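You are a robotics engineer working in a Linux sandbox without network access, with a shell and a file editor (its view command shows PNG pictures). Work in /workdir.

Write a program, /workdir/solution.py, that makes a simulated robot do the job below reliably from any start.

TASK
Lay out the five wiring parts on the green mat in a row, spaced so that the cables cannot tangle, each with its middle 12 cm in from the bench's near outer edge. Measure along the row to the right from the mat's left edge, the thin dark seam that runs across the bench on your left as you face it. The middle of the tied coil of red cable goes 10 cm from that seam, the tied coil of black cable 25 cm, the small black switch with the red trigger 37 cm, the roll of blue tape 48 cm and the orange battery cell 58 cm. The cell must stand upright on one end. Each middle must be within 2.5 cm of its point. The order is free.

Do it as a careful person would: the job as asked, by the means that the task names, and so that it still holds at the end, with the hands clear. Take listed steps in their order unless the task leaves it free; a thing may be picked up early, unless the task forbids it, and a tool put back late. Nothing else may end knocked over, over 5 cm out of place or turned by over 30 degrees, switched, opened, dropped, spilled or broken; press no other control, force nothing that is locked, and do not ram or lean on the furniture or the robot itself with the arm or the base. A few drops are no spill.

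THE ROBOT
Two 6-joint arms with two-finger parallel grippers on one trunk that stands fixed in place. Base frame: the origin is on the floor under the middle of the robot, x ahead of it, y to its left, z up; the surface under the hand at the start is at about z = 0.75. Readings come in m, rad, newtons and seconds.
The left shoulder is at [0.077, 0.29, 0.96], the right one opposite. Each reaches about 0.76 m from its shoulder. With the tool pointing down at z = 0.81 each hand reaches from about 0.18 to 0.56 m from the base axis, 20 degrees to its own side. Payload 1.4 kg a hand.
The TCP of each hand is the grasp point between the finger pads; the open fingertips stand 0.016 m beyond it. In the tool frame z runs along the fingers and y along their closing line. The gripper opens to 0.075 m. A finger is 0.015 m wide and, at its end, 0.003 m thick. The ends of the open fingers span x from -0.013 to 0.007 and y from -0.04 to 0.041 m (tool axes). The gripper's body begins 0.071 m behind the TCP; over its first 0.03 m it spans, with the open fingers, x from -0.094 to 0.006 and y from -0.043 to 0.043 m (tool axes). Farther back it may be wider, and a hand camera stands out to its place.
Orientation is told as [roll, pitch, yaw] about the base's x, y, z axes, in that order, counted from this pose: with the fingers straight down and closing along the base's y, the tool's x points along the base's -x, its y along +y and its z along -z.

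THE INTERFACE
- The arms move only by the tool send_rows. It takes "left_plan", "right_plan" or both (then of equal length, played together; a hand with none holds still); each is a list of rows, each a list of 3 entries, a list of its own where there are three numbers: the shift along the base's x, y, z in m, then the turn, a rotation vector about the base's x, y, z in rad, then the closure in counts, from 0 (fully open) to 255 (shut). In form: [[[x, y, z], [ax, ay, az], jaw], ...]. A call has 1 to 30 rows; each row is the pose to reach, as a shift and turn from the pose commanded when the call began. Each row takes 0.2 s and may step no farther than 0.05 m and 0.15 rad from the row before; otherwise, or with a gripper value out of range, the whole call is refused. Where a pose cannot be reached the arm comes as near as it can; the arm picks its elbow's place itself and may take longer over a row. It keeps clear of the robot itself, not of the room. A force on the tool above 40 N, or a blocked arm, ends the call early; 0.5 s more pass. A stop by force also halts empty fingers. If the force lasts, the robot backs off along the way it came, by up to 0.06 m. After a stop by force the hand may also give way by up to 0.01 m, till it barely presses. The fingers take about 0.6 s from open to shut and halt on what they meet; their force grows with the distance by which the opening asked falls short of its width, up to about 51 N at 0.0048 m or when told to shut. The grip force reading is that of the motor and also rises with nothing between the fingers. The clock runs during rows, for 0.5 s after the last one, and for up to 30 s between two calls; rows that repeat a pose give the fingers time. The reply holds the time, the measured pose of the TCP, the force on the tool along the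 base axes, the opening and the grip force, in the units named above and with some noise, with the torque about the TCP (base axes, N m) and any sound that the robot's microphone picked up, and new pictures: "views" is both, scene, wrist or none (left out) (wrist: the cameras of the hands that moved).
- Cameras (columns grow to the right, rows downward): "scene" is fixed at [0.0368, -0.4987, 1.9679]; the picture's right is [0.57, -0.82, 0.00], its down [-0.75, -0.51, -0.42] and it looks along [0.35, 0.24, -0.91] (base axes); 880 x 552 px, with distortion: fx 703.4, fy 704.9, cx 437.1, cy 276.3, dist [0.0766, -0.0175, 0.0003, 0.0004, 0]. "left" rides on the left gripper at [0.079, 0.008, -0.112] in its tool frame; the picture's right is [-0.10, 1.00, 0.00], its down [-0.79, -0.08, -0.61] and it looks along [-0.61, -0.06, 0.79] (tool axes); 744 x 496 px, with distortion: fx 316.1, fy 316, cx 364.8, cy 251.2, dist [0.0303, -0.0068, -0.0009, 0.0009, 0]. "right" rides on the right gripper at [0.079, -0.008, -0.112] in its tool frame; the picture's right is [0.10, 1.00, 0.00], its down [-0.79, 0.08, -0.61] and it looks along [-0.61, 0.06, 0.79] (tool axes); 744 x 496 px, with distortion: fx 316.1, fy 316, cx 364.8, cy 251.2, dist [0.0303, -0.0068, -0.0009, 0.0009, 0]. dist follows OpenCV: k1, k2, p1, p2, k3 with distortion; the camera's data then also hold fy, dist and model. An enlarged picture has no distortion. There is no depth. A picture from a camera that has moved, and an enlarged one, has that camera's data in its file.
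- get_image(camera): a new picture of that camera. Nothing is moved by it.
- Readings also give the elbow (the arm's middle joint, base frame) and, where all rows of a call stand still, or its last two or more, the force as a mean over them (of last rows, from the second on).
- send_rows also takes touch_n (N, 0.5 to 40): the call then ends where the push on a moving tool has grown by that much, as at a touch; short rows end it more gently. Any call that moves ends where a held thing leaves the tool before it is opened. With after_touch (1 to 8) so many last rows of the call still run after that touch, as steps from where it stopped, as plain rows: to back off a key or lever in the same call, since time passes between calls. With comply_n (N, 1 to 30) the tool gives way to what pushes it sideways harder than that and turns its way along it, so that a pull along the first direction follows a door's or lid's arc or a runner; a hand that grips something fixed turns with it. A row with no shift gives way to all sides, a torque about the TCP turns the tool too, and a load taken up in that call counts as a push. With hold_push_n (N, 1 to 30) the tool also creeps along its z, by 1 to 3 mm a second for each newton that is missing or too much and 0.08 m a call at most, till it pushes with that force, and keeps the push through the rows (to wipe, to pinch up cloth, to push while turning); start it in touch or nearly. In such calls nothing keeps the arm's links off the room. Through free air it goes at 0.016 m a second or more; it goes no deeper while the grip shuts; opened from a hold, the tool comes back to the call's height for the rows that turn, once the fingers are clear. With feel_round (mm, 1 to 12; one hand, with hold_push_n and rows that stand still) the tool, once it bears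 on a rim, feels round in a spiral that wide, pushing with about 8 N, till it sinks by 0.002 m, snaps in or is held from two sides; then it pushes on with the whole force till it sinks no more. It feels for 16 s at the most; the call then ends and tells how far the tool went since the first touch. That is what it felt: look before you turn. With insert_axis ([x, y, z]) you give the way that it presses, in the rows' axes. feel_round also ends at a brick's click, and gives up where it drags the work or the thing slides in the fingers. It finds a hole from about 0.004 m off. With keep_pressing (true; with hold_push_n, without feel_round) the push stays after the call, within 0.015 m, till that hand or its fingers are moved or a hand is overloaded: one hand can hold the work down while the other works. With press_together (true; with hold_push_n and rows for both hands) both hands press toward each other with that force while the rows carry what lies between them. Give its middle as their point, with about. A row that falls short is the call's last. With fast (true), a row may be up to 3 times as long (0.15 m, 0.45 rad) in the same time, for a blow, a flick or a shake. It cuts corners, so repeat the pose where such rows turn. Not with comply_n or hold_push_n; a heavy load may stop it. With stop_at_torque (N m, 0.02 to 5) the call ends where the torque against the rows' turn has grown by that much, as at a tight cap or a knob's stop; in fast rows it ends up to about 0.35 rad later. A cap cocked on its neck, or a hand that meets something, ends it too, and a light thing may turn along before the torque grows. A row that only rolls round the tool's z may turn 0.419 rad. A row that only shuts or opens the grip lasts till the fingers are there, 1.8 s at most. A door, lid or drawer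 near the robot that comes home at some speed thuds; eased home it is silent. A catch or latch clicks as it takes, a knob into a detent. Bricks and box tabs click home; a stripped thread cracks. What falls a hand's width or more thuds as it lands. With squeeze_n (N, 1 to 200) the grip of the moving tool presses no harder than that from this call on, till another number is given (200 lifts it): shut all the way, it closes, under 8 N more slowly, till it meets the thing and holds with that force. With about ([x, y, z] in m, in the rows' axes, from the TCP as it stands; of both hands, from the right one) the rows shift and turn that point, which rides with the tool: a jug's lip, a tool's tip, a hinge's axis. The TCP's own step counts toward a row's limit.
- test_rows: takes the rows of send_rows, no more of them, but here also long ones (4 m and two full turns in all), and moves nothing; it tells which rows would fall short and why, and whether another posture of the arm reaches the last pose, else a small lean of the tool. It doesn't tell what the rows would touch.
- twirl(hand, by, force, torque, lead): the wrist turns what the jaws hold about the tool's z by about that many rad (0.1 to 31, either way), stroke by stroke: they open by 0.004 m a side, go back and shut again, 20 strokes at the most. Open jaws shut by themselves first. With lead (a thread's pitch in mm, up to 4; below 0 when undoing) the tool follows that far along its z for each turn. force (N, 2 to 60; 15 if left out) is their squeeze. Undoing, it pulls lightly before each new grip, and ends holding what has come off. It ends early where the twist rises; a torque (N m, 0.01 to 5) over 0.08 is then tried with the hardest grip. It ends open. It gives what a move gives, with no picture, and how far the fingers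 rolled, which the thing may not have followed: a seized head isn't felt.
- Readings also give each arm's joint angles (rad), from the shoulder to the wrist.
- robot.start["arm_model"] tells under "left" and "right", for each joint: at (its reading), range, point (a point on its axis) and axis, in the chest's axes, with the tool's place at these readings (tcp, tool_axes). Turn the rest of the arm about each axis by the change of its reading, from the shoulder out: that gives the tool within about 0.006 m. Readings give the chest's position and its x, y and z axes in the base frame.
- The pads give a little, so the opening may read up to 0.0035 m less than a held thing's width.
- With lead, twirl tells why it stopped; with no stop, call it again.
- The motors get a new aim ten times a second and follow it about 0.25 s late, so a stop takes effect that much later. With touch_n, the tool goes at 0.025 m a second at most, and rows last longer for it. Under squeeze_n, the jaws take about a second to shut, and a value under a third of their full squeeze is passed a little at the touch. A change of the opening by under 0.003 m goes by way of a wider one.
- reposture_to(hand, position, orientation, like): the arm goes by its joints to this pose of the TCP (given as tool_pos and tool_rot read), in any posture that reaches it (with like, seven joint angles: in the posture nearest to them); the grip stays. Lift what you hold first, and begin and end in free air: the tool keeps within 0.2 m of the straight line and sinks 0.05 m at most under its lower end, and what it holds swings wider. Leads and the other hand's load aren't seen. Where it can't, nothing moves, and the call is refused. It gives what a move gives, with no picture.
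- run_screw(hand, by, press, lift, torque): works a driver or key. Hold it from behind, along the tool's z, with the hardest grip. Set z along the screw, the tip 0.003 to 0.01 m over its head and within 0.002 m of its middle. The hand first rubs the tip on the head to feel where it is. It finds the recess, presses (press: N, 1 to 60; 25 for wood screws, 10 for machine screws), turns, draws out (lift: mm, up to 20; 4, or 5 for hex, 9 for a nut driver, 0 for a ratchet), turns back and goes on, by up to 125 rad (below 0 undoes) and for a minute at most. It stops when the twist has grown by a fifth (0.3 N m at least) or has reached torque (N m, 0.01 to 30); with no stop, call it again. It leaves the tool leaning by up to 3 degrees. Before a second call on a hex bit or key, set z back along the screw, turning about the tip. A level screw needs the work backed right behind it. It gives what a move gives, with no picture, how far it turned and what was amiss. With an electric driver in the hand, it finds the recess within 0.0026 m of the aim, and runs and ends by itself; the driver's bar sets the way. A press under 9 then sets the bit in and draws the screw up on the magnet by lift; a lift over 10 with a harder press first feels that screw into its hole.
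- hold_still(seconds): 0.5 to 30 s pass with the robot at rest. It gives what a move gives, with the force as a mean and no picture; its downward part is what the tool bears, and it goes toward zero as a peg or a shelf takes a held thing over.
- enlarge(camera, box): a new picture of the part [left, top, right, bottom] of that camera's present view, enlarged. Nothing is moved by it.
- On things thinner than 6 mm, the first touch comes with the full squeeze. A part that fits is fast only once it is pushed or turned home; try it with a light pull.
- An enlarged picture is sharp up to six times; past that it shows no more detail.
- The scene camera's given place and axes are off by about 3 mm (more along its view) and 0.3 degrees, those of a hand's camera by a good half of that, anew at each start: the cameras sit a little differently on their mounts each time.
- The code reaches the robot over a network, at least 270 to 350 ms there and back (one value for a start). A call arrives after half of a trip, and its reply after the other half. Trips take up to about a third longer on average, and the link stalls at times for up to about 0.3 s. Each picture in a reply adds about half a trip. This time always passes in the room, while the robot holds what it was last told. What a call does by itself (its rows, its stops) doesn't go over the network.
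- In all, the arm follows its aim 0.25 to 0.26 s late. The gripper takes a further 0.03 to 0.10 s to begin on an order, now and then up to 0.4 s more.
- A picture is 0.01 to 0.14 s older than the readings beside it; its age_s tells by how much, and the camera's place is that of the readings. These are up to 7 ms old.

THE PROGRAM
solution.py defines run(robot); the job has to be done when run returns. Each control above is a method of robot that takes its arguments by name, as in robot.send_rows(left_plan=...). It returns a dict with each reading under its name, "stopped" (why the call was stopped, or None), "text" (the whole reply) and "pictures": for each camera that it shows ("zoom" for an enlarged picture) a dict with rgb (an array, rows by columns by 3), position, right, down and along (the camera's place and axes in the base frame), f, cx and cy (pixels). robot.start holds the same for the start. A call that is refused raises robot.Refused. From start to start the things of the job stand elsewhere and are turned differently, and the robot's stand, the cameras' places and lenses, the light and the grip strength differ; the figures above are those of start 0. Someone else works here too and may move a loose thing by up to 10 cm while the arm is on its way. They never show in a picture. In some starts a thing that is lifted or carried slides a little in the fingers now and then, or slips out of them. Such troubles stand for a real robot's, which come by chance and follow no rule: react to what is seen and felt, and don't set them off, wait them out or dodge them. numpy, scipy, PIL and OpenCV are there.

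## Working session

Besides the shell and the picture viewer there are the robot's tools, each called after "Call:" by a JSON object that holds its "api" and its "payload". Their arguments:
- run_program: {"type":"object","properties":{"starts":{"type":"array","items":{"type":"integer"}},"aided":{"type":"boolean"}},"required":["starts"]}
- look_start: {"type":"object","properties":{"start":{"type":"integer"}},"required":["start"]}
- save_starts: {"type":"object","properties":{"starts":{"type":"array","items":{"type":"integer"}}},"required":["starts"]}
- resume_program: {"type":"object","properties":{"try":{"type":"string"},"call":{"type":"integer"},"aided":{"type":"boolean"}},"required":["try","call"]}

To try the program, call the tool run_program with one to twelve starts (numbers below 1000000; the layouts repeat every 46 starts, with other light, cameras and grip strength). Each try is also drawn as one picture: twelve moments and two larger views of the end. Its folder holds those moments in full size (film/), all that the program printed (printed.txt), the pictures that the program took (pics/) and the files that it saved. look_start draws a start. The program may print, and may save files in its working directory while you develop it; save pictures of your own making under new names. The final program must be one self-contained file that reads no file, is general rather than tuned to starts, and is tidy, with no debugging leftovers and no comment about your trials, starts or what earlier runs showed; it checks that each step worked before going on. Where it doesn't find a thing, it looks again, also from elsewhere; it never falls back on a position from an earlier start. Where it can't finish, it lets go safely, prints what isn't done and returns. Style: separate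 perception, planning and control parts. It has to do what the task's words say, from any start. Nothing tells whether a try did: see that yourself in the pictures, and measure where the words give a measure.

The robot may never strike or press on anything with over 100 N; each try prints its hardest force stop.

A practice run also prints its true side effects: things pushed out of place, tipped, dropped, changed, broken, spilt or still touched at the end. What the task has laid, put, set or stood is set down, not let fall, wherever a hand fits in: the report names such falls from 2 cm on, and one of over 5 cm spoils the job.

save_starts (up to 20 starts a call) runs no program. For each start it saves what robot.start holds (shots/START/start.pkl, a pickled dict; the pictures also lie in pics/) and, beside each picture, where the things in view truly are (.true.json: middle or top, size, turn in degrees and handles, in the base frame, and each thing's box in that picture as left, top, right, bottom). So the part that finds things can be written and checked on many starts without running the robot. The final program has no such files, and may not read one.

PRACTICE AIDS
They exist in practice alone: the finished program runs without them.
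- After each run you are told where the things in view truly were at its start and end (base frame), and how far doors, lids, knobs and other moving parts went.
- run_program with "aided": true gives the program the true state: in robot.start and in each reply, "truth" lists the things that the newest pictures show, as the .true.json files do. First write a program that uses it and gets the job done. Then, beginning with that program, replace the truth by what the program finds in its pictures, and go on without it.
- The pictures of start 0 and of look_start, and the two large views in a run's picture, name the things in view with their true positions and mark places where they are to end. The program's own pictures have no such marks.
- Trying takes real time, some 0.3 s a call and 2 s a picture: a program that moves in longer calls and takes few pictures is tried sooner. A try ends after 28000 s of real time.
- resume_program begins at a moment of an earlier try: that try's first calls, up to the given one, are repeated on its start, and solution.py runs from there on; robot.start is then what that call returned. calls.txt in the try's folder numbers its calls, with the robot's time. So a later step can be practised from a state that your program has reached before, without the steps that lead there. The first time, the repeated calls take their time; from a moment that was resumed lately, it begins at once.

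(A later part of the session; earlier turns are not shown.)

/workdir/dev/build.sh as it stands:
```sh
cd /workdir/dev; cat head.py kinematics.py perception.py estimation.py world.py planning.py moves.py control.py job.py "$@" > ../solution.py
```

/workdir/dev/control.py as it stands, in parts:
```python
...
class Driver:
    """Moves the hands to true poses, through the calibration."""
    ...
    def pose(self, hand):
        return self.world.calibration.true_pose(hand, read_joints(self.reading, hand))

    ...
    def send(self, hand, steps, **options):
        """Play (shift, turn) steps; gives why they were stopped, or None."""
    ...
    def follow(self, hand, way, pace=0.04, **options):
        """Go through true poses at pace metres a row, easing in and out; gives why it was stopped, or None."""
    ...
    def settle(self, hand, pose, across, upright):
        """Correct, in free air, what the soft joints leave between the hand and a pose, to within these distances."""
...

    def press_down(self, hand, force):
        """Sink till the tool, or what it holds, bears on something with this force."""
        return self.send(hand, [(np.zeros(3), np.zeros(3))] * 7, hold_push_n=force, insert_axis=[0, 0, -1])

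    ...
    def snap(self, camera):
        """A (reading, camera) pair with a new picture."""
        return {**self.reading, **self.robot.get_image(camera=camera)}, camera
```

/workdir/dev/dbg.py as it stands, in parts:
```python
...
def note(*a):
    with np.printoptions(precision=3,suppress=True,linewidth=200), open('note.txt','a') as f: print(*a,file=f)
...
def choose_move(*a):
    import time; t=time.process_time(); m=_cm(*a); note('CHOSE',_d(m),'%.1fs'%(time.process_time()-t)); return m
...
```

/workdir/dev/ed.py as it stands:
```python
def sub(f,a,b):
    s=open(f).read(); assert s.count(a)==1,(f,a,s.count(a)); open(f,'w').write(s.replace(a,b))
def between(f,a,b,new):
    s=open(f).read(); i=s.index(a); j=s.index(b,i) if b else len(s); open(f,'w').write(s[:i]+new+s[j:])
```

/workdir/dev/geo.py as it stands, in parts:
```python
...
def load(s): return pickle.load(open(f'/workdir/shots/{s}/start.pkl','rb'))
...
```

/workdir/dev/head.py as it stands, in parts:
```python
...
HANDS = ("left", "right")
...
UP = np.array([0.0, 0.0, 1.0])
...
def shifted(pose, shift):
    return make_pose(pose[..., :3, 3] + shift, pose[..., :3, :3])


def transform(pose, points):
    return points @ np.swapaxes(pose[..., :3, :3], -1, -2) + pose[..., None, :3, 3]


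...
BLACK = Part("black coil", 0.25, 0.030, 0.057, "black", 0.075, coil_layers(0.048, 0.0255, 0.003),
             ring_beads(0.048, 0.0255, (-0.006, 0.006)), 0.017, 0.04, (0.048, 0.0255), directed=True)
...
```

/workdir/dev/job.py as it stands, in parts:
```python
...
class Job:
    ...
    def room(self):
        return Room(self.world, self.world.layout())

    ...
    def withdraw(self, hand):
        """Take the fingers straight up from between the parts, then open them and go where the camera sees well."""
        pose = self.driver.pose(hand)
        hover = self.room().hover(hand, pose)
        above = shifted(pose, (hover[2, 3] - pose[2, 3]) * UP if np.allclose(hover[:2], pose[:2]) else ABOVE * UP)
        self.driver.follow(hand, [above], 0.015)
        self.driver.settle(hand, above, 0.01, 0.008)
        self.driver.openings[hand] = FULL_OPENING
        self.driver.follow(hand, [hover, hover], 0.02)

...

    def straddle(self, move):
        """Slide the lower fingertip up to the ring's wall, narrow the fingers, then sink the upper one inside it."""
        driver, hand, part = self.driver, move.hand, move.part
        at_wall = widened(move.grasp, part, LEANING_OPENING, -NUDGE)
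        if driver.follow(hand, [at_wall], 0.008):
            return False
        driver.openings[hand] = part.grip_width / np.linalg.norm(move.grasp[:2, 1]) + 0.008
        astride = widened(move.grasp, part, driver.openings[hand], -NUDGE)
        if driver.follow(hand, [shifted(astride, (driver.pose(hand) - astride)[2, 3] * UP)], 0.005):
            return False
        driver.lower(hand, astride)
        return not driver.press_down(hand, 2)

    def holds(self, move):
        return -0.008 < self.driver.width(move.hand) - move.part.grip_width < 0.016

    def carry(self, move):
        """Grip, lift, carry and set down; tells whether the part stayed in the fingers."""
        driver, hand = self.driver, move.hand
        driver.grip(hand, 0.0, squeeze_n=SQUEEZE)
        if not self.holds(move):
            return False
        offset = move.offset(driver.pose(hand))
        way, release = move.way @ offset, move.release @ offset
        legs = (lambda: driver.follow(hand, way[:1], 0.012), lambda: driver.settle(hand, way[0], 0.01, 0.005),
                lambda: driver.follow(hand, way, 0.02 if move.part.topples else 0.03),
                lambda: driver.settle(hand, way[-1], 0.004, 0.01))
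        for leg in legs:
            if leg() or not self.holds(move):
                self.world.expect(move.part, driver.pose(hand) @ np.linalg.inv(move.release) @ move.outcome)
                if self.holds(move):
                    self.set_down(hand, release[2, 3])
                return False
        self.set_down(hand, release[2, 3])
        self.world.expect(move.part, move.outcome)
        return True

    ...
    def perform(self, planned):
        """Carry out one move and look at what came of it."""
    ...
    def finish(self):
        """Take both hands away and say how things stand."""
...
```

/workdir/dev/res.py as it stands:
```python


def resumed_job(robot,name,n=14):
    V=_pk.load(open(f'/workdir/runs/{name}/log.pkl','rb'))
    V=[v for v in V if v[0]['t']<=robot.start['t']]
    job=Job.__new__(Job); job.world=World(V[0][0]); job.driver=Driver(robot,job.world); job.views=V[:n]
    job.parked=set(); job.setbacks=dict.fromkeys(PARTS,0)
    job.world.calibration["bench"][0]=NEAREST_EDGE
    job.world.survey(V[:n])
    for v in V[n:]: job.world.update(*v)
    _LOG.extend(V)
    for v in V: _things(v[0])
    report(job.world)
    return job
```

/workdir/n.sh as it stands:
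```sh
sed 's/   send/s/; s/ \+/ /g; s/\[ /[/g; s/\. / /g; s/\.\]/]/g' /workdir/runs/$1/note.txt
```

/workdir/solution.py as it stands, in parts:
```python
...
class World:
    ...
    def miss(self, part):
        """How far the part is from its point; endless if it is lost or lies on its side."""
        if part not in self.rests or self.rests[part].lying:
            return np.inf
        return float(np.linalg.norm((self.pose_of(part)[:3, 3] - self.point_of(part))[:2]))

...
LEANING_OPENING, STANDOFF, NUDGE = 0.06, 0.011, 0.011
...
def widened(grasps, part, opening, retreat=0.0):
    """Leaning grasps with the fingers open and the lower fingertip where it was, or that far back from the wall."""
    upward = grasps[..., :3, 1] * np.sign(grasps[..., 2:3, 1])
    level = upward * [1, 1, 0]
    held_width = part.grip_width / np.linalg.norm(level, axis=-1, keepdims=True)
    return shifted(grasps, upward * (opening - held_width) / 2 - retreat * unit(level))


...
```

```bash
cd /workdir/dev; python3 - <<'E'
from ed import sub
a=open('job.py').read()
i=a.index('    def straddle'); j=a.index('    def holds')
a=a[:i]+'''    def straddle(self, move):
        """Slide the lower fingertip up to the ring's wall, narrow the fingers, and press them down around it."""
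        driver, hand, part = self.driver, move.hand, move.part
        opening = part.grip_width / np.linalg.norm(move.grasp[:2, 1]) + 0.012
        astride = widened(move.grasp, part, opening, -NUDGE)
        stopped = (driver.follow(hand, [at_height(astride, driver.pose(hand)[2, 3])], 0.008) or driver.grip(hand, opening)
                   or driver.follow(hand, [at_height(driver.pose(hand), astride[2, 3])], 0.008)
                   or driver.press_down(hand, 6, rows=12))
        return not stopped

'''+a[j:]
open('job.py','w').write(a)
sub('head.py','''def transform(pose, points):''','''def at_height(pose, height):
    return shifted(pose, (height - pose[2, 3]) * UP)


def transform(pose, points):''')
sub('control.py','''    def press_down(self, hand, force):
        """Sink till the tool, or what it holds, bears on something with this force."""
        return self.send(hand, [(np.zeros(3), np.zeros(3))] * 7,''','''    def press_down(self, hand, force, rows):
        """Sink, for the time of so many rows, till the tool or what it holds bears on something with this force."""
        return self.send(hand, [(np.zeros(3), np.zeros(3))] * rows,''')
sub('job.py','''        pose = self.driver.pose(hand)
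        self.driver.follow(hand, [shifted(pose, (height - pose[2, 3]) * UP)], 0.008, touch_n=16)
        self.driver.press_down(hand, 2)''','''        self.driver.follow(hand, [at_height(self.driver.pose(hand), height)], 0.008, touch_n=16)
        self.driver.press_down(hand, 2, rows=7)''')
sub('job.py','''        legs = (lambda: driver.follow(hand, way[:1], 0.012), lambda: driver.settle(hand, way[0], 0.01, 0.005),
''','''        lifted = at_height(driver.pose(hand), way[0, 2, 3])
        legs = (lambda: driver.follow(hand, [lifted], 0.012), lambda: driver.settle(hand, lifted, 0.02, 0.005),
''')
E
cat > e13.py <<'E'

def run(robot):
    import glob,os
    here=None
    for name in ('023_start145','022_start53','023_start108','023_start99'):
        V=_pk.load(open(f'/workdir/runs/{name}/log.pkl','rb'))
        if any(abs(v[0]['t']-robot.start['t'])<0.3 and np.allclose(v[0]['left_tool_pos'],robot.start['left_tool_pos'],atol=0.002) and np.allclose(v[0]['right_tool_pos'],robot.start['right_tool_pos'],atol=0.002) for v in V): here=name; break
    del V
    note('RESUME',here)
    job=resumed_job(robot,here)
    job.parked=set(h for h in HANDS if job.driver.pose(h)[0,3]<0.22)
    g=Driver.grip
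    def grip(self,hand,opening,**o):
        r=g(self,hand,opening,**o); self.snap(hand); return r
    Driver.grip=grip
    for _ in range(2):
        m=choose_move(job.room(),[BLACK],job.setbacks)
        if m and job.world.miss(BLACK)>0.1: job.perform(m)
    job.finish()
E
sh build.sh dbg.py res.py e13.py; python3 -c "exec(open('../solution.py').read()); print('ok')"; cd ..; for r in 023_start145 022_start53 023_start108 023_start99; do echo $r $(sh n.sh $r | grep -B1 -m1 'APPROACHED black.*LEAN' | head -1); grep get_image runs/$r/calls.txt | awk '{printf "%d:%s ", NR+1, $1}' | cut -d' ' -f18-30; done
```

```text
ok
023_start145 look left bla[740 46]e[-6 1] #22
19:77 20:80 21:94 22:96 23:109 24:112 25:122 26:124 27:139 28:141 29:144 30:146 
022_start53 look left bla[736 45]e[-10 0] #22
19:79 20:82 21:90 22:92 23:105 24:108 25:122 26:125 27:140 28:142 29:157 30:160 31:162
023_start108 look left bla[760 128]e[2 2] #24
19:70 20:72 21:88 22:90 23:109 24:112 25:134 26:136 27:149 28:151 29:154 30:156 
023_start99 look left bla[739 43]e[-7 -2] #22
19:74 20:77 21:91 22:93 23:113 24:115 25:131 26:133 27:136 28:138 
```

Call:
{"api": "resume_program", "payload": {"try": "023_start145", "call": 96, "aided": true}}

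```text
start 145: the program crashed; ended at 210 s after 0 calls; force stops 0; side effects: none; picture: runs/024_start145/film.png
truly, at the start (base frame, m): trigger switch middle [0.368, -0.141, 0.759], turned 13.0 degrees; yellow line second back mat top [0.55, -0.266, 0.75], turned 90.0 degrees; lithium cell middle [0.364, -0.081, 0.782], turned -91.0 degrees; tied cable hank middle [0.511, 0.279, 0.765], turned 90.0 degrees; tied cable hank middle [0.746, 0.045, 0.765], turned 90.0 degrees; masking tape middle [0.587, -0.007, 0.76], turned 29.0 degrees; switch trigger middle [0.399, -0.13, 0.759], slid to -0.0 (shut 0.0, open 0.007); green harness wire middle [0.561, 0.415, 0.752]; controller board middle [0.69, 0.279, 0.795], turned 95.0 degrees
truly, at the end (base frame, m): trigger switch middle [0.425, -0.055, 0.759], turned 16.0 degrees; yellow line second back mat top [0.55, -0.266, 0.75], turned 90.0 degrees; lithium cell middle [0.426, -0.26, 0.782], turned -91.0 degrees; tied cable hank middle [0.422, 0.212, 0.765], turned 86.0 degrees; tied cable hank middle [0.746, 0.045, 0.765], turned 90.0 degrees; masking tape middle [0.419, -0.168, 0.76], turned 30.0 degrees; controller board middle [0.69, 0.28, 0.777], turned 92.0 degrees; controller board middle [0.75, 0.28, 0.794], turned 88.0 degrees; controller board middle [0.75, 0.282, 0.776], turned 91.0 degrees; controller board middle [0.75, 0.279, 0.759], turned 93.0 degrees; switch trigger middle [0.456, -0.043, 0.759], slid to -0.0 (shut 0.0, open 0.007); housing shell middle [0.976, 0.093, 0.77], turned 91.0 degrees; housing shell middle [0.97, -0.047, 0.77], turned 88.0 degrees; controller board middle [0.69, 0.367, 0.759], turned 93.0 degrees; housing shell middle [0.981, -0.187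, 0.77], turned 88.0 degrees; housing shell middle [1.047, 0.236, 0.766], turned -92.0 degrees
truly, parts that move: switch trigger slides from 0 (shut) to 7 (open) mm: -0 at the start, -0 to -0 on the way, -0 at the end
Traceback (most recent call last):
  File "solution.py", line 1775, in run
    job=resumed_job(robot,here)
  File "solution.py", line 1755, in resumed_job
    V=_pk.load(open(f'/workdir/runs/{name}/log.pkl','rb'))
               ~~~~^^^^^^^^^^^^^^^^^^^^^^^^^^^^^^^^^^^^^^
FileNotFoundError: [Errno 2] No such file or directory: '/workdir/runs/None/log.pkl'
```

Call:
{"api": "resume_program", "payload": {"try": "022_start53", "call": 92, "aided": true}}

```text
start 53: the program crashed; ended at 198 s after 0 calls; force stops 0; side effects: none; picture: runs/025_start53/film.png
truly, at the start (base frame, m): trigger switch middle [0.368, -0.141, 0.759], turned 13.0 degrees; yellow line second back mat top [0.55, -0.266, 0.75], turned 90.0 degrees; lithium cell middle [0.364, -0.081, 0.782], turned -91.0 degrees; tied cable hank middle [0.511, 0.279, 0.765], turned 90.0 degrees; tied cable hank middle [0.746, 0.045, 0.765], turned 90.0 degrees; masking tape middle [0.587, -0.007, 0.76], turned 29.0 degrees; switch trigger middle [0.399, -0.131, 0.759], slid to -0.0 (shut 0.0, open 0.007)
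truly, at the end (base frame, m): trigger switch middle [0.424, -0.051, 0.759], turned 13.0 degrees; yellow line second back mat top [0.55, -0.266, 0.75], turned 90.0 degrees; lithium cell middle [0.423, -0.264, 0.782], turned -91.0 degrees; tied cable hank middle [0.426, 0.21, 0.765], turned 88.0 degrees; tied cable hank middle [0.746, 0.045, 0.765], turned 90.0 degrees; masking tape middle [0.662, -0.062, 0.76], turned 25.0 degrees; controller board middle [0.69, 0.279, 0.795], turned 95.0 degrees; controller board middle [0.69, 0.279, 0.777], turned 92.0 degrees; controller board middle [0.69, 0.279, 0.759], turned 88.0 degrees; controller board middle [0.75, 0.28, 0.794], turned 88.0 degrees; controller board middle [0.75, 0.282, 0.776], turned 91.0 degrees; switch trigger middle [0.456, -0.041, 0.759], slid to -0.0 (shut 0.0, open 0.007); controller board middle [0.75, 0.279, 0.759], turned 93.0 degrees; controller board middle [0.69, 0.364, 0.777], turned 87.0 degrees; housing shell middle [0.976, 0.093, 0.77], turned 91.0 degrees; controller board middle [0.75, 0.365, 0.777], turned 91.0 degrees
truly, parts that move: switch trigger slides from 0 (shut) to 7 (open) mm: -0 at the start, -0 to -0 on the way, -0 at the end
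Traceback (most recent call last):
  File "solution.py", line 1775, in run
    job=resumed_job(robot,here)
  File "solution.py", line 1755, in resumed_job
    V=_pk.load(open(f'/workdir/runs/{name}/log.pkl','rb'))
               ~~~~^^^^^^^^^^^^^^^^^^^^^^^^^^^^^^^^^^^^^^
FileNotFoundError: [Errno 2] No such file or directory: '/workdir/runs/None/log.pkl'
```

```bash
cd /workdir; grep -E '^(95|96|97) ' runs/023_start145/calls.txt; grep -E '^(91|92|93) ' runs/022_start53/calls.txt; cat runs/024_start145/note.txt; tail -2 runs/024_start145/calls.txt; python3 - <<'E'
import pickle
for r in ('023_start145','022_start53'):
    V=pickle.load(open(f'/workdir/runs/{r}/log.pkl','rb'))
    print([(i,V[i][0]['t']) for i in (21,22,23)], V[22][0]['left_tool_pos'])
E
```

```text
95 209.3 s send_rows
96 209.8 s get_image
97 212.0 s send_rows
91 197.7 s send_rows
92 198.1 s get_image
93 200.7 s send_rows
RESUME None
95 209.3 s send_rows
96 209.8 s get_image
[(21, 202.9), (22, 209.3), (23, 232.1)] [0.6966, 0.0498, 0.8541]
[(21, 191.1), (22, 197.7), (23, 220.1)] [0.6643, 0.0585, 0.8643]
```

```bash
cd /workdir/dev; cat > e13.py <<'E'

def which_log(start):
    best=[]
    for name in ('023_start145','022_start53','023_start108','023_start99'):
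        V=_pk.load(open(f'/workdir/runs/{name}/log.pkl','rb'))
        best.append((min(abs(v[0]['t']-start['t']+0.45)/50+np.abs(np.subtract(v[0]['left_tool_pos'],start['left_tool_pos'])).sum() for v in V),name))
    return min(best)[1]

def run(robot):
    here=which_log(robot.start)
    note('RESUME',here)
    job=resumed_job(robot,here)
    job.parked=set(h for h in HANDS if job.driver.pose(h)[0,3]<0.22)
    g=Driver.grip
    def grip(self,hand,opening,**o):
        r=g(self,hand,opening,**o); self.snap(hand); return r
    Driver.grip=grip
    for _ in range(2):
        m=choose_move(job.room(),[BLACK],job.setbacks)
        if m and job.world.miss(BLACK)>0.1: job.perform(m)
    job.finish()
E
sh build.sh dbg.py res.py e13.py; python3 -c "
exec(open('../solution.py').read())
print(which_log({'t':209.8,'left_tool_pos':[0.6966, 0.0498, 0.8541]}), which_log({'t':198.1,'left_tool_pos':[0.6643, 0.0585, 0.8643]}))"
```

```text
023_start145 022_start53
```

Call:
{"api": "resume_program", "payload": {"try": "023_start145", "call": 96, "aided": true}}

```text
start 145: the program ran to its end; ended at 271 s after 27 calls; force stops 0; side effects: none; picture: runs/026_start145/film.png
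truly, at the start (base frame, m): trigger switch middle [0.368, -0.141, 0.759], turned 13.0 degrees; yellow line second back mat top [0.55, -0.266, 0.75], turned 90.0 degrees; lithium cell middle [0.364, -0.081, 0.782], turned -91.0 degrees; tied cable hank middle [0.511, 0.279, 0.765], turned 90.0 degrees; tied cable hank middle [0.746, 0.045, 0.765], turned 90.0 degrees; masking tape middle [0.587, -0.007, 0.76], turned 29.0 degrees; switch trigger middle [0.399, -0.13, 0.759], slid to -0.0 (shut 0.0, open 0.007); green harness wire middle [0.561, 0.415, 0.752]; controller board middle [0.69, 0.279, 0.795], turned 95.0 degrees
truly, at the end (base frame, m): trigger switch middle [0.425, -0.055, 0.759], turned 16.0 degrees; yellow line second back mat top [0.55, -0.266, 0.75], turned 90.0 degrees; lithium cell middle [0.426, -0.26, 0.782], turned -91.0 degrees; tied cable hank middle [0.422, 0.212, 0.765], turned 86.0 degrees; tied cable hank middle [0.435, 0.056, 0.765], turned 74.0 degrees; masking tape middle [0.419, -0.168, 0.76], turned 30.0 degrees; green harness wire middle [0.435, 0.505, 0.752]; green harness wire middle [0.561, 0.415, 0.752]
truly, parts that move: switch trigger slides from 0 (shut) to 7 (open) mm: -0 at the start, -0 to -0 on the way, -0 at the end
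Not done: switch, tape.
```

Call:
{"api": "resume_program", "payload": {"try": "022_start53", "call": 92, "aided": true}}

```text
start 53: the program ran to its end; ended at 259 s after 27 calls; force stops 0; side effects: none; picture: runs/027_start53/film.png
truly, at the start (base frame, m): trigger switch middle [0.368, -0.141, 0.759], turned 13.0 degrees; yellow line second back mat top [0.55, -0.266, 0.75], turned 90.0 degrees; lithium cell middle [0.364, -0.081, 0.782], turned -91.0 degrees; tied cable hank middle [0.511, 0.279, 0.765], turned 90.0 degrees; tied cable hank middle [0.746, 0.045, 0.765], turned 90.0 degrees; masking tape middle [0.587, -0.007, 0.76], turned 29.0 degrees; switch trigger middle [0.399, -0.131, 0.759], slid to -0.0 (shut 0.0, open 0.007)
truly, at the end (base frame, m): trigger switch middle [0.424, -0.051, 0.759], turned 13.0 degrees; yellow line second back mat top [0.55, -0.266, 0.75], turned 90.0 degrees; lithium cell middle [0.423, -0.264, 0.782], turned -91.0 degrees; tied cable hank middle [0.426, 0.21, 0.765], turned 88.0 degrees; tied cable hank middle [0.436, 0.054, 0.765], turned 79.0 degrees; masking tape middle [0.662, -0.062, 0.76], turned 25.0 degrees; green harness wire middle [0.435, 0.504, 0.752]; green harness wire middle [0.561, 0.415, 0.752]
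truly, parts that move: switch trigger slides from 0 (shut) to 7 (open) mm: -0 at the start, -0 to -0 on the way, -0 at the end
Not done: switch, tape.
```

```bash
cd /workdir; for r in 026_start145 027_start53; do sh n.sh $r | sed -n '2,7p;/APPROACHED/,/PERFORMED/p' | cut -c1-150; done; ls runs/026_start145/pics runs/027_start53/pics | grep png | tr '\n' ' '
```

```text
EST bench [0.297 0.312 0.002] [0.3 0.315] True
 red coil [0.418 0.214 0.765] 86 False | true [0.422 0.212 0.765] 86.0 0
 black coil [0.74 0.045 0.765] 91 False | true [0.746 0.045 0.765] 90.0 0
 switch [0.367 -0.144 0.759] 15 False | true [0.425 -0.055 0.759] 16.0 0
 tape [0.584 -0.007 0.76 ] 0 False | true [0.419 -0.168 0.76 ] 30.0 0
 cell [0.424 -0.262 0.782] 0 False | true [0.426 -0.26 0.782] -91.0 0
APPROACHED black coil left LEAN cost 4.5 tilt 44 lean -44 lift 25 grasp [0.704 0.059 0.773] to [0.417 0.062]
s l 4 d [25 2 -24] err [1.7 0.8 0.6] deg 0.4 at [0.708 0.06 0.82 ] F [-11.0, 2.5, 0.4] w 0.0601 0.0 
s l 6 d [-1 -1 -34] err [-2.5 1.7 -3 ] deg 1.7 at [0.704 0.061 0.781] F [-1.5, 0.5, -1.2] w 0.0601 0.0 touch_n STOP 6 (left hand): F changed by as muc
s l 1 d [2 -2 0] err [1.4 0.6 2.2] deg 0.2 at [0.707 0.059 0.783] F [-4.2, 1.4, -0.3] w 0.0601 0.1 touch_n 
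s l 3 d [12 -2 0] err [1.3 -1.7 9.6] deg 1.3 at [0.72 0.056 0.792] F [-14.9, 4.6, 1.4] w 0.0601 0.1 
s l 2 d [0 0 0] err [-0.8 0.2 -0.2] deg 0.5 at [0.72 0.056 0.793] F [-5.3, 2.6, 1.5] w 0.0363 0.3 
s l 3 d [0 -0 -16] err [2.3 -1.1 13.5] deg 0.7 at [0.722 0.055 0.79 ] F [-7.3, 2.2, 4.1] w 0.0363 0.0 
s l 12 d [0 0 0] err [3.5 -1.6 -22.4] deg 0.9 at [0.726 0.054 0.769] F [-10.1, 2.7, 6.1] w 0.0363 0.0 hold_push_n insert_axis 
DESCEND True [22.4 -5.4 -4 ]
s l 2 d [0 0 0] err [5.8 -1.2 6.8] deg 1.8 at [0.731 0.052 0.775] F [-15.9, 4.9, 7.5] w 0.0211 23.5 squeeze_n 
s l 4 d [-0 0 25] err [-3.8 -0.1 -22.1] deg 0.9 at [0.727 0.052 0.777] F [3.8, -1.0, -0.5] w 0.0187 24.3 
s l 3 d [4 -1 22] err [-7.9 3.2 -20.7] deg 2.6 at [0.723 0.055 0.779] F [-0.8, 0.2, -2.4] w 0.0183 28.9 
s l 3 d [8 -3 21] err [-8.2 4.3 -15.2] deg 3.3 at [0.722 0.056 0.785] F [0.0, -0.5, -1.7] w 0.0183 29.0 
s l 3 d [8 -4 15] err [1 -0.2 3 ] deg 0.4 at [0.733 0.053 0.803] F [-3.6, 1.5, -0.9] w 0.0183 28.3 
s l 15 d [-348 29 -12] err [2.9 1.4 10.7] deg 0.6 at [0.388 0.082 0.81 ] F [2.8, -0.4, -1.8] w 0.0183 28.6 
s l 1 d [-3 -1 -11] err [0.8 0.1 6.9] deg 1.0 at [0.385 0.082 0.806] F [-0.8, 1.3, 1.4] w 0.0183 28.1 
s l 5 d [0 -0 -31] err [2.2 -1.1 6.9] deg 1.6 at [0.389 0.08 0.783] F [-4.2, 3.0, 9.1] w 0.0179 28.5 touch_n 
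s l 7 d [0 0 0] err [0.1 -1.2 -0.2] deg 0.4 at [0.389 0.079 0.782] F [-4.7, 2.5, 6.3] w 0.0179 28.3 hold_push_n insert_axis 
CARRY True
s l 2 d [0 0 0] err [0.4 0.4 0.3] deg 0.1 at [0.389 0.079 0.782] F [1.0, 0.3, 0.3] w 0.0402 0.0 
s l 6 d [-0 0 61] err [-0 -0.4 -8.2] deg 0.6 at [0.389 0.079 0.834] F [0.3, 0.8, -3.8] w 0.0402 0.1 
s l 1 d [1 0 8] err [1 0.1 1.6] deg 0.2 at [0.39 0.079 0.844] F [0.9, 1.2, -2.7] w 0.0402 0.0 
s l 1 d [-1 0 -2] err [1 -0.8 1.5] deg 0.2 at [0.39 0.079 0.843] F [1.0, 0.7, -0.3] w 0.0749 0.1 
 look left bla[430 57]e[-5 1] #27
PERFORMED black coil miss 0.014
EST bench [0.298 0.313 0.002] [0.3 0.315] True
 red coil [0.425 0.214 0.765] 86 False | true [0.426 0.21 0.765] 88.0 0
 black coil [0.738 0.047 0.765] 93 False | true [0.746 0.045 0.765] 90.0 0
 switch [0.368 -0.143 0.759] 14 False | true [0.424 -0.051 0.759] 13.0 0
 tape [0.658 -0.06 0.76 ] 0 False | true [0.662 -0.062 0.76 ] 25.0 0
 cell [0.422 -0.265 0.782] 0 False | true [0.423 -0.264 0.782] -91.0 0
APPROACHED black coil left LEAN cost 3.9 tilt 45 lean -44 lift 25 grasp [0.702 0.05 0.774] to [0.419 0.064]
s l 3 d [-3 0 -18] err [-2.4 -0.2 -4.7] deg 1.0 at [0.702 0.05 0.816] F [-1.6, -0.1, 0.8] w 0.06 0.1 
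s l 5 d [2 1 -29] err [2.4 -1.2 11.5] deg 1.1 at [0.706 0.048 0.797] F [-0.9, 1.3, 2.0] w 0.06 0.1 touch_n 
s l 3 d [-2 2 -11] err [0.3 0.7 -1.1] deg 0.2 at [0.705 0.051 0.786] F [-2.8, 0.0, 1.6] w 0.06 0.1 touch_n 
s l 3 d [13 -1 0] err [-0.7 0.1 -2 ] deg 0.3 at [0.717 0.051 0.784] F [-11.0, 3.9, 1.9] w 0.06 0.0 
s l 2 d [0 0 0] err [-0.7 0.3 -1.4] deg 0.3 at [0.716 0.051 0.782] F [1.9, -1.2, 0.9] w 0.036 0.1 
s l 1 d [0 -0 -4] err [-0.8 0.3 -1.3] deg 0.5 at [0.715 0.052 0.777] F [-6.4, 1.6, 3.1] w 0.036 0.0 
s l 12 d [0 0 0] err [5.7 -2.3 -6.7] deg 1.7 at [0.72 0.049 0.769] F [-9.0, 3.4, 6.2] w 0.036 0.1 hold_push_n insert_axis 
DESCEND True [18.4 -1 -4.9]
s l 2 d [0 0 0] err [1.7 -0.4 -0.3] deg 0.4 at [0.722 0.048 0.769] F [0.6, -0.6, 5.0] w 0.0304 28.3 squeeze_n 
s l 4 d [-0 0 25] err [-2.3 -0.4 -16.8] deg 0.7 at [0.72 0.048 0.777] F [4.2, -1.4, 0.5] w 0.022 27.7 
s l 3 d [2 0 17] err [-5.6 0.7 -15.1] deg 1.5 at [0.717 0.049 0.78 ] F [5.2, -1.3, -1.4] w 0.02 25.4 
s l 3 d [5 -1 15] err [-6.5 2.5 -13.5] deg 1.8 at [0.715 0.051 0.781] F [-1.0, -0.1, -2.3] w 0.0192 28.4 
s l 3 d [7 -2 14] err [3.3 2.2 8.4] deg 1.1 at [0.726 0.05 0.803] F [8.0, -2.8, -1.5] w 0.0192 28.4 
s l 13 d [-342 25 -16] err [0.6 5 -0.8] deg 0.8 at [0.385 0.08 0.793] F [3.4, -1.2, -5.2] w 0.0188 27.2 
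s l 1 d [-1 -5 0] err [-1 -0.6 2.7] deg 0.5 at [0.383 0.073 0.796] F [1.0, 1.3, 0.8] w 0.0188 27.7 
s l 5 d [0 -0 -27] err [4.4 -3.8 14.9] deg 2.9 at [0.387 0.07 0.784] F [-1.9, 0.4, -2.6] w 0.0188 27.3 touch_n STOP 5 (left hand): F changed by as muc
s l 7 d [0 0 0] err [0.8 -0.4 -1.1] deg 0.5 at [0.389 0.069 0.783] F [-3.8, 3.6, 7.1] w 0.0188 27.9 hold_push_n insert_axis 
CARRY True
s l 2 d [0 0 0] err [0.5 0.4 0.5] deg 0.1 at [0.389 0.069 0.784] F [-1.1, 0.5, 1.2] w 0.0396 0.1 
s l 6 d [-0 0 60] err [-2.3 2.1 -10.1] deg 1.6 at [0.386 0.072 0.833] F [0.6, -0.5, -3.8] w 0.0396 0.1 
s l 1 d [3 -2 11] err [0.3 0.4 -1.6] deg 0.4 at [0.39 0.07 0.842] F [-0.1, 0.2, 1.3] w 0.0396 0.0 
s l 1 d [-0 -1 2] err [0.8 -0.1 -0.9] deg 0.2 at [0.39 0.069 0.843] F [1.7, -0.4, -1.5] w 0.0748 0.0 
 look left bla[436 53]e[0 -1] tap[657 -59]e[-5 3] #27
PERFORMED black coil miss 0.021
122_left.png 125_left.png 131_left.png 136_left.png 147_left.png 152_left.png 118_left.png 121_left.png 127_left.png 132_left.png 143_left.png 148_left.png 
```

```bash
cd /workdir; for r in 023_start47 023_start61 023_start108 021_start9 022_start53; do echo == $r; sh n.sh $r | grep -v '^s.* touch_n' | grep -B6 -A6 'CARRY False' | grep -E 'look|squeeze|CARRY|APPROACHED|STOP' | head -6 | cut -c1-150; done; sh n.sh 023_start58 | grep -B8 -A12 'held thing' | cut -c1-190
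```

```text
== 023_start47
 look right tap[697 -181]e[0 0] #24
APPROACHED tape right cost 3.2 tilt 40 lean 0 lift 25 grasp [0.673 -0.151 0.77 ] to [0.421 -0.165]
s r 2 d [0 0 0] err [1 -0.1 0 ] deg 0.3 at [0.674 -0.152 0.771] F [-4.1, 0.0, 0.4] w 0.0 45.9 squeeze_n 
CARRY False
 look right tap[716 -230]e[-3 1] #25
== 023_start61
 look right bla[703 37]e[-4 3] tap[632 -152]e[-2 3] #20
APPROACHED tape right cost 1.6 tilt 30 lean 0 lift 25 grasp [0.617 -0.186 0.771] to [0.37 -0.214]
s r 2 d [0 0 0] err [-0.6 -0.1 -2.1] deg 0.3 at [0.614 -0.187 0.765] F [-5.1, -1.1, 1.6] w 0.0 32.1 squeeze_n 
CARRY False
 look right tap[687 -167]e[-11 0] #21
== 023_start108
 look right swi[531 -39]e[3 3] cel[588 101]e[3 3] #14
APPROACHED switch right cost 0.6 tilt 20 lean 0 lift 25 grasp [0.527 -0.038 0.771] to [0.471 -0.002]
s r 2 d [0 0 0] err [3.1 1 0 ] deg 0.6 at [0.529 -0.04 0.769] F [0.0, 0.0, 1.7] w 0.0 0.0 squeeze_n 
CARRY False
 look right swi[569 -138]e[8 -3] tap[704 -116]e[2 -1] cel[588 101]e[3 3] #15
== 021_start9
s r 2 d [0 0 0] err [-0.6 0.4 -1.9] deg 0.2 at [0.393 -0.409 0.769] F [0.6, 0.1, 1.5] w 0.0413 25.9 squeeze_n 
s r 15 d [24 355 1] err [72.5 -179.2 6.4] deg 6.2 at [0.489 -0.234 0.8 ] F [4.4, 0.3, -1.8] w 0.0096 0.1 STOP 10 (right hand): the held thing left the
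CARRY False
 look right swi[476 -323]e[2 -4] tap[664 -214]e[0 -1] cel[425 -268]e[1 -2] #21
== 022_start53
 look left bla[735 36]e[-11 -9] swi[426 -53]e[2 -2] tap[586 -8]e[-1 -1] cel[423 -267]e[0 -3] #20
APPROACHED tape left cost 1.8 tilt 30 lean 0 lift 25 grasp [0.551 -0.022 0.771] to [0.42 -0.167]
s l 2 d [0 0 0] err [-1.5 0.9 -4.4] deg 0.4 at [0.549 -0.022 0.767] F [-6.9, 4.6, 0.1] w 0.0 38.1 squeeze_n 
CARRY False
 look left bla[733 35]e[-13 -10] swi[425 -54]e[1 -3] tap[658 -61]e[-4 1] cel[422 -267]e[-1 -3] #21
s l 2 d [0 0 0] err [3.9 -1.8 4.3] deg 1.6 at [0.714 0.055 0.777] F [-2.0, 0.5, 2.0] w 0.0 39.1 squeeze_n 
s l 20 d [436 -478 -150] err [-2.3 -0.6 9.7] deg 0.8 at [0.633 0.024 0.852] F [-11.8, 4.9, 0.6] w 0.0749 0.1 
 look left bla[687 13]e[-2 -2] #22
APPROACHED black coil left LEAN cost 2.8 tilt 33 lean -32 lift 25 grasp [0.653 0.027 0.773] to [0.42 0.061]
s l 5 d [27 4 -35] err [0.4 -0.8 -1.1] deg 0.5 at [0.659 0.026 0.815] F [-11.1, 3.4, 1.1] w 0.0601 0.1 
s l 5 d [0 1 -31] err [0.7 -0.7 3.2] deg 0.3 at [0.66 0.026 0.787] F [0.9, -1.6, 1.2] w 0.0601 0.1 touch_n 
s l 1 d [-1 0 -3] err [-0.5 0 -1.1] deg 0.2 at [0.659 0.027 0.782] F [-1.3, -0.1, 1.0] w 0.0601 0.1 touch_n 
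s l 4 d [23 -2 2] err [-3.6 0.4 -2.4] deg 0.9 at [0.677 0.025 0.782] F [-9.8, 2.1, 2.8] w 0.0601 0.4 
s l 3 d [-10 1 -0] err [3.7 0.9 -9.1] deg 0.9 at [0.671 0.026 0.773] F [1.8, -1.4, 1.8] w 0.0348 0.2 
s l 1 d [-4 -1 -0] err [3 -1.4 2.3] deg 1.0 at [0.671 0.025 0.776] F [-9.5, 3.9, 0.7] w 0.0307 0.0 touch_n STOP 1 (left hand): the held thing left the tool; the commanded pose i
s l 1 d [-4 1 -0] err [4.7 -0.2 0.8] deg 1.3 at [0.672 0.026 0.776] F [0.5, 0.6, 0.3] w 0.0278 0.4 touch_n STOP 1 (left hand): F changed by as much as was asked; the commanded p
s l 1 d [-4 0 -0] err [3.5 -0.4 0.3] deg 0.8 at [0.671 0.026 0.776] F [0.7, 0.0, -0.5] w 0.0278 0.1 touch_n 
s l 1 d [-3 0 -0] err [3.3 -0.6 0.1] deg 0.7 at [0.671 0.025 0.776] F [5.1, -2.1, -2.0] w 0.0278 0.3 touch_n 
s l 7 d [0 0 0] err [-0.1 -0.7 -2.4] deg 0.2 at [0.67 0.024 0.774] F [-7.8, 2.7, 4.0] w 0.0278 1.3 hold_push_n insert_axis 
DESCEND True [17.2 -3.2 0.9]
s l 2 d [0 0 0] err [0.1 0.5 0.6] deg 0.3 at [0.67 0.025 0.774] F [-4.3, 2.5, 5.7] w 0.026 24.7 squeeze_n 
s l 4 d [-18 1 25] err [1.4 1.4 -16.8] deg 0.7 at [0.655 0.027 0.783] F [9.5, -3.5, -2.2] w 0.0185 23.9 
s l 3 d [-2 -1 17] err [-7.5 4.1 -15.8] deg 2.6 at [0.645 0.031 0.784] F [5.4, -1.7, -3.4] w 0.0185 24.5 
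s l 3 d [8 -5 16] err [-8.2 2.7 -11.1] deg 2.7 at [0.645 0.028 0.789] F [-7.5, 2.7, -2.0] w 0.0185 24.0 
s l 1 d [8 -2 11] err [-1.7 0 -4.7] deg 0.5 at [0.651 0.026 0.795] F [-6.7, 3.1, -2.0] w 0.0185 24.1 
s l 11 d [-261 58 1] err [6.4 -0.1 16.9] deg 1.4 at [0.398 0.084 0.816] F [4.2, -0.4, -4.2] w 0.0185 23.9 
s l 3 d [-6 -0 -16] err [1.4 -2.1 9.1] deg 1.6 at [0.394 0.082 0.809] F [0.2, 0.4, 1.3] w 0.0185 24.1 
```

```bash
cd /workdir/dev; ls; wc -l *.py; cat build.sh
```

```text
b1.png
b2.png
b3.png
b4.png
b5.png
b6.png
b6s.png
b7.png
bias0.pkl
bias1.pkl
build.sh
chk.py
control.py
dbg.py
e1.py
e11.py
e12.py
e13.py
e2.py
e3.py
e3r.py
e4.py
ed.py
estimation.py
fake.py
geo.py
head.py
job.py
job_hook.bak
kin.py
kinematics.py
lay.pkl
m_left.png
m_right.png
mot.py
moves.py
moves_hook.bak
obs.pkl
per.py
perception.py
pl.py
pl2.py
pl3.py
pl4.py
planning.py
res.py
rp.py
s1.png
s2.png
seg.py
sheet.py
t1.png
t1.py
t10.py
t11.py
t12.py
t13.py
t14.py
t15.py
t16.py
t17.py
t18.py
t19.py
t2.png
t2.py
t20.py
t21.py
t22.py
t23.py
t24.py
t25.py
t26.py
t27.py
t28.py
t29.py
t3.py
t30.py
t31.py
t32.py
t33.py
t34.py
t4.py
t5.py
t6.py
t7.py
t8.py
t9.py
tab.py
world.py
    12 chk.py
    90 control.py
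    48 dbg.py
    16 e1.py
    25 e11.py
    10 e12.py
    21 e13.py
    17 e2.py
    21 e3.py
     2 e3r.py
     6 e4.py
     4 ed.py
   119 estimation.py
    17 fake.py
    27 geo.py
   228 head.py
   253 job.py
    48 kin.py
   116 kinematics.py
    39 mot.py
   217 moves.py
   108 per.py
   335 perception.py
    18 pl.py
    12 pl2.py
    16 pl3.py
    15 pl4.py
   144 planning.py
    14 res.py
     7 rp.py
    14 seg.py
    10 sheet.py
    13 t1.py
    44 t10.py
    21 t11.py
    61 t12.py
    12 t13.py
     9 t14.py
    44 t15.py
    20 t16.py
    12 t17.py
     7 t18.py
     6 t19.py
    16 t2.py
    15 t20.py
    13 t21.py
     9 t22.py
    18 t23.py
    20 t24.py
     7 t25.py
    23 t26.py
     9 t27.py
     7 t28.py
     8 t29.py
    11 t3.py
     8 t30.py
    25 t31.py
    21 t32.py
    12 t33.py
    14 t34.py
    12 t4.py
    14 t5.py
    20 t6.py
    20 t7.py
    29 t8.py
    23 t9.py
    13 tab.py
   201 world.py
  2846 total
cd /workdir/dev; cat head.py kinematics.py perception.py estimation.py world.py planning.py moves.py control.py job.py "$@" > ../solution.py
```

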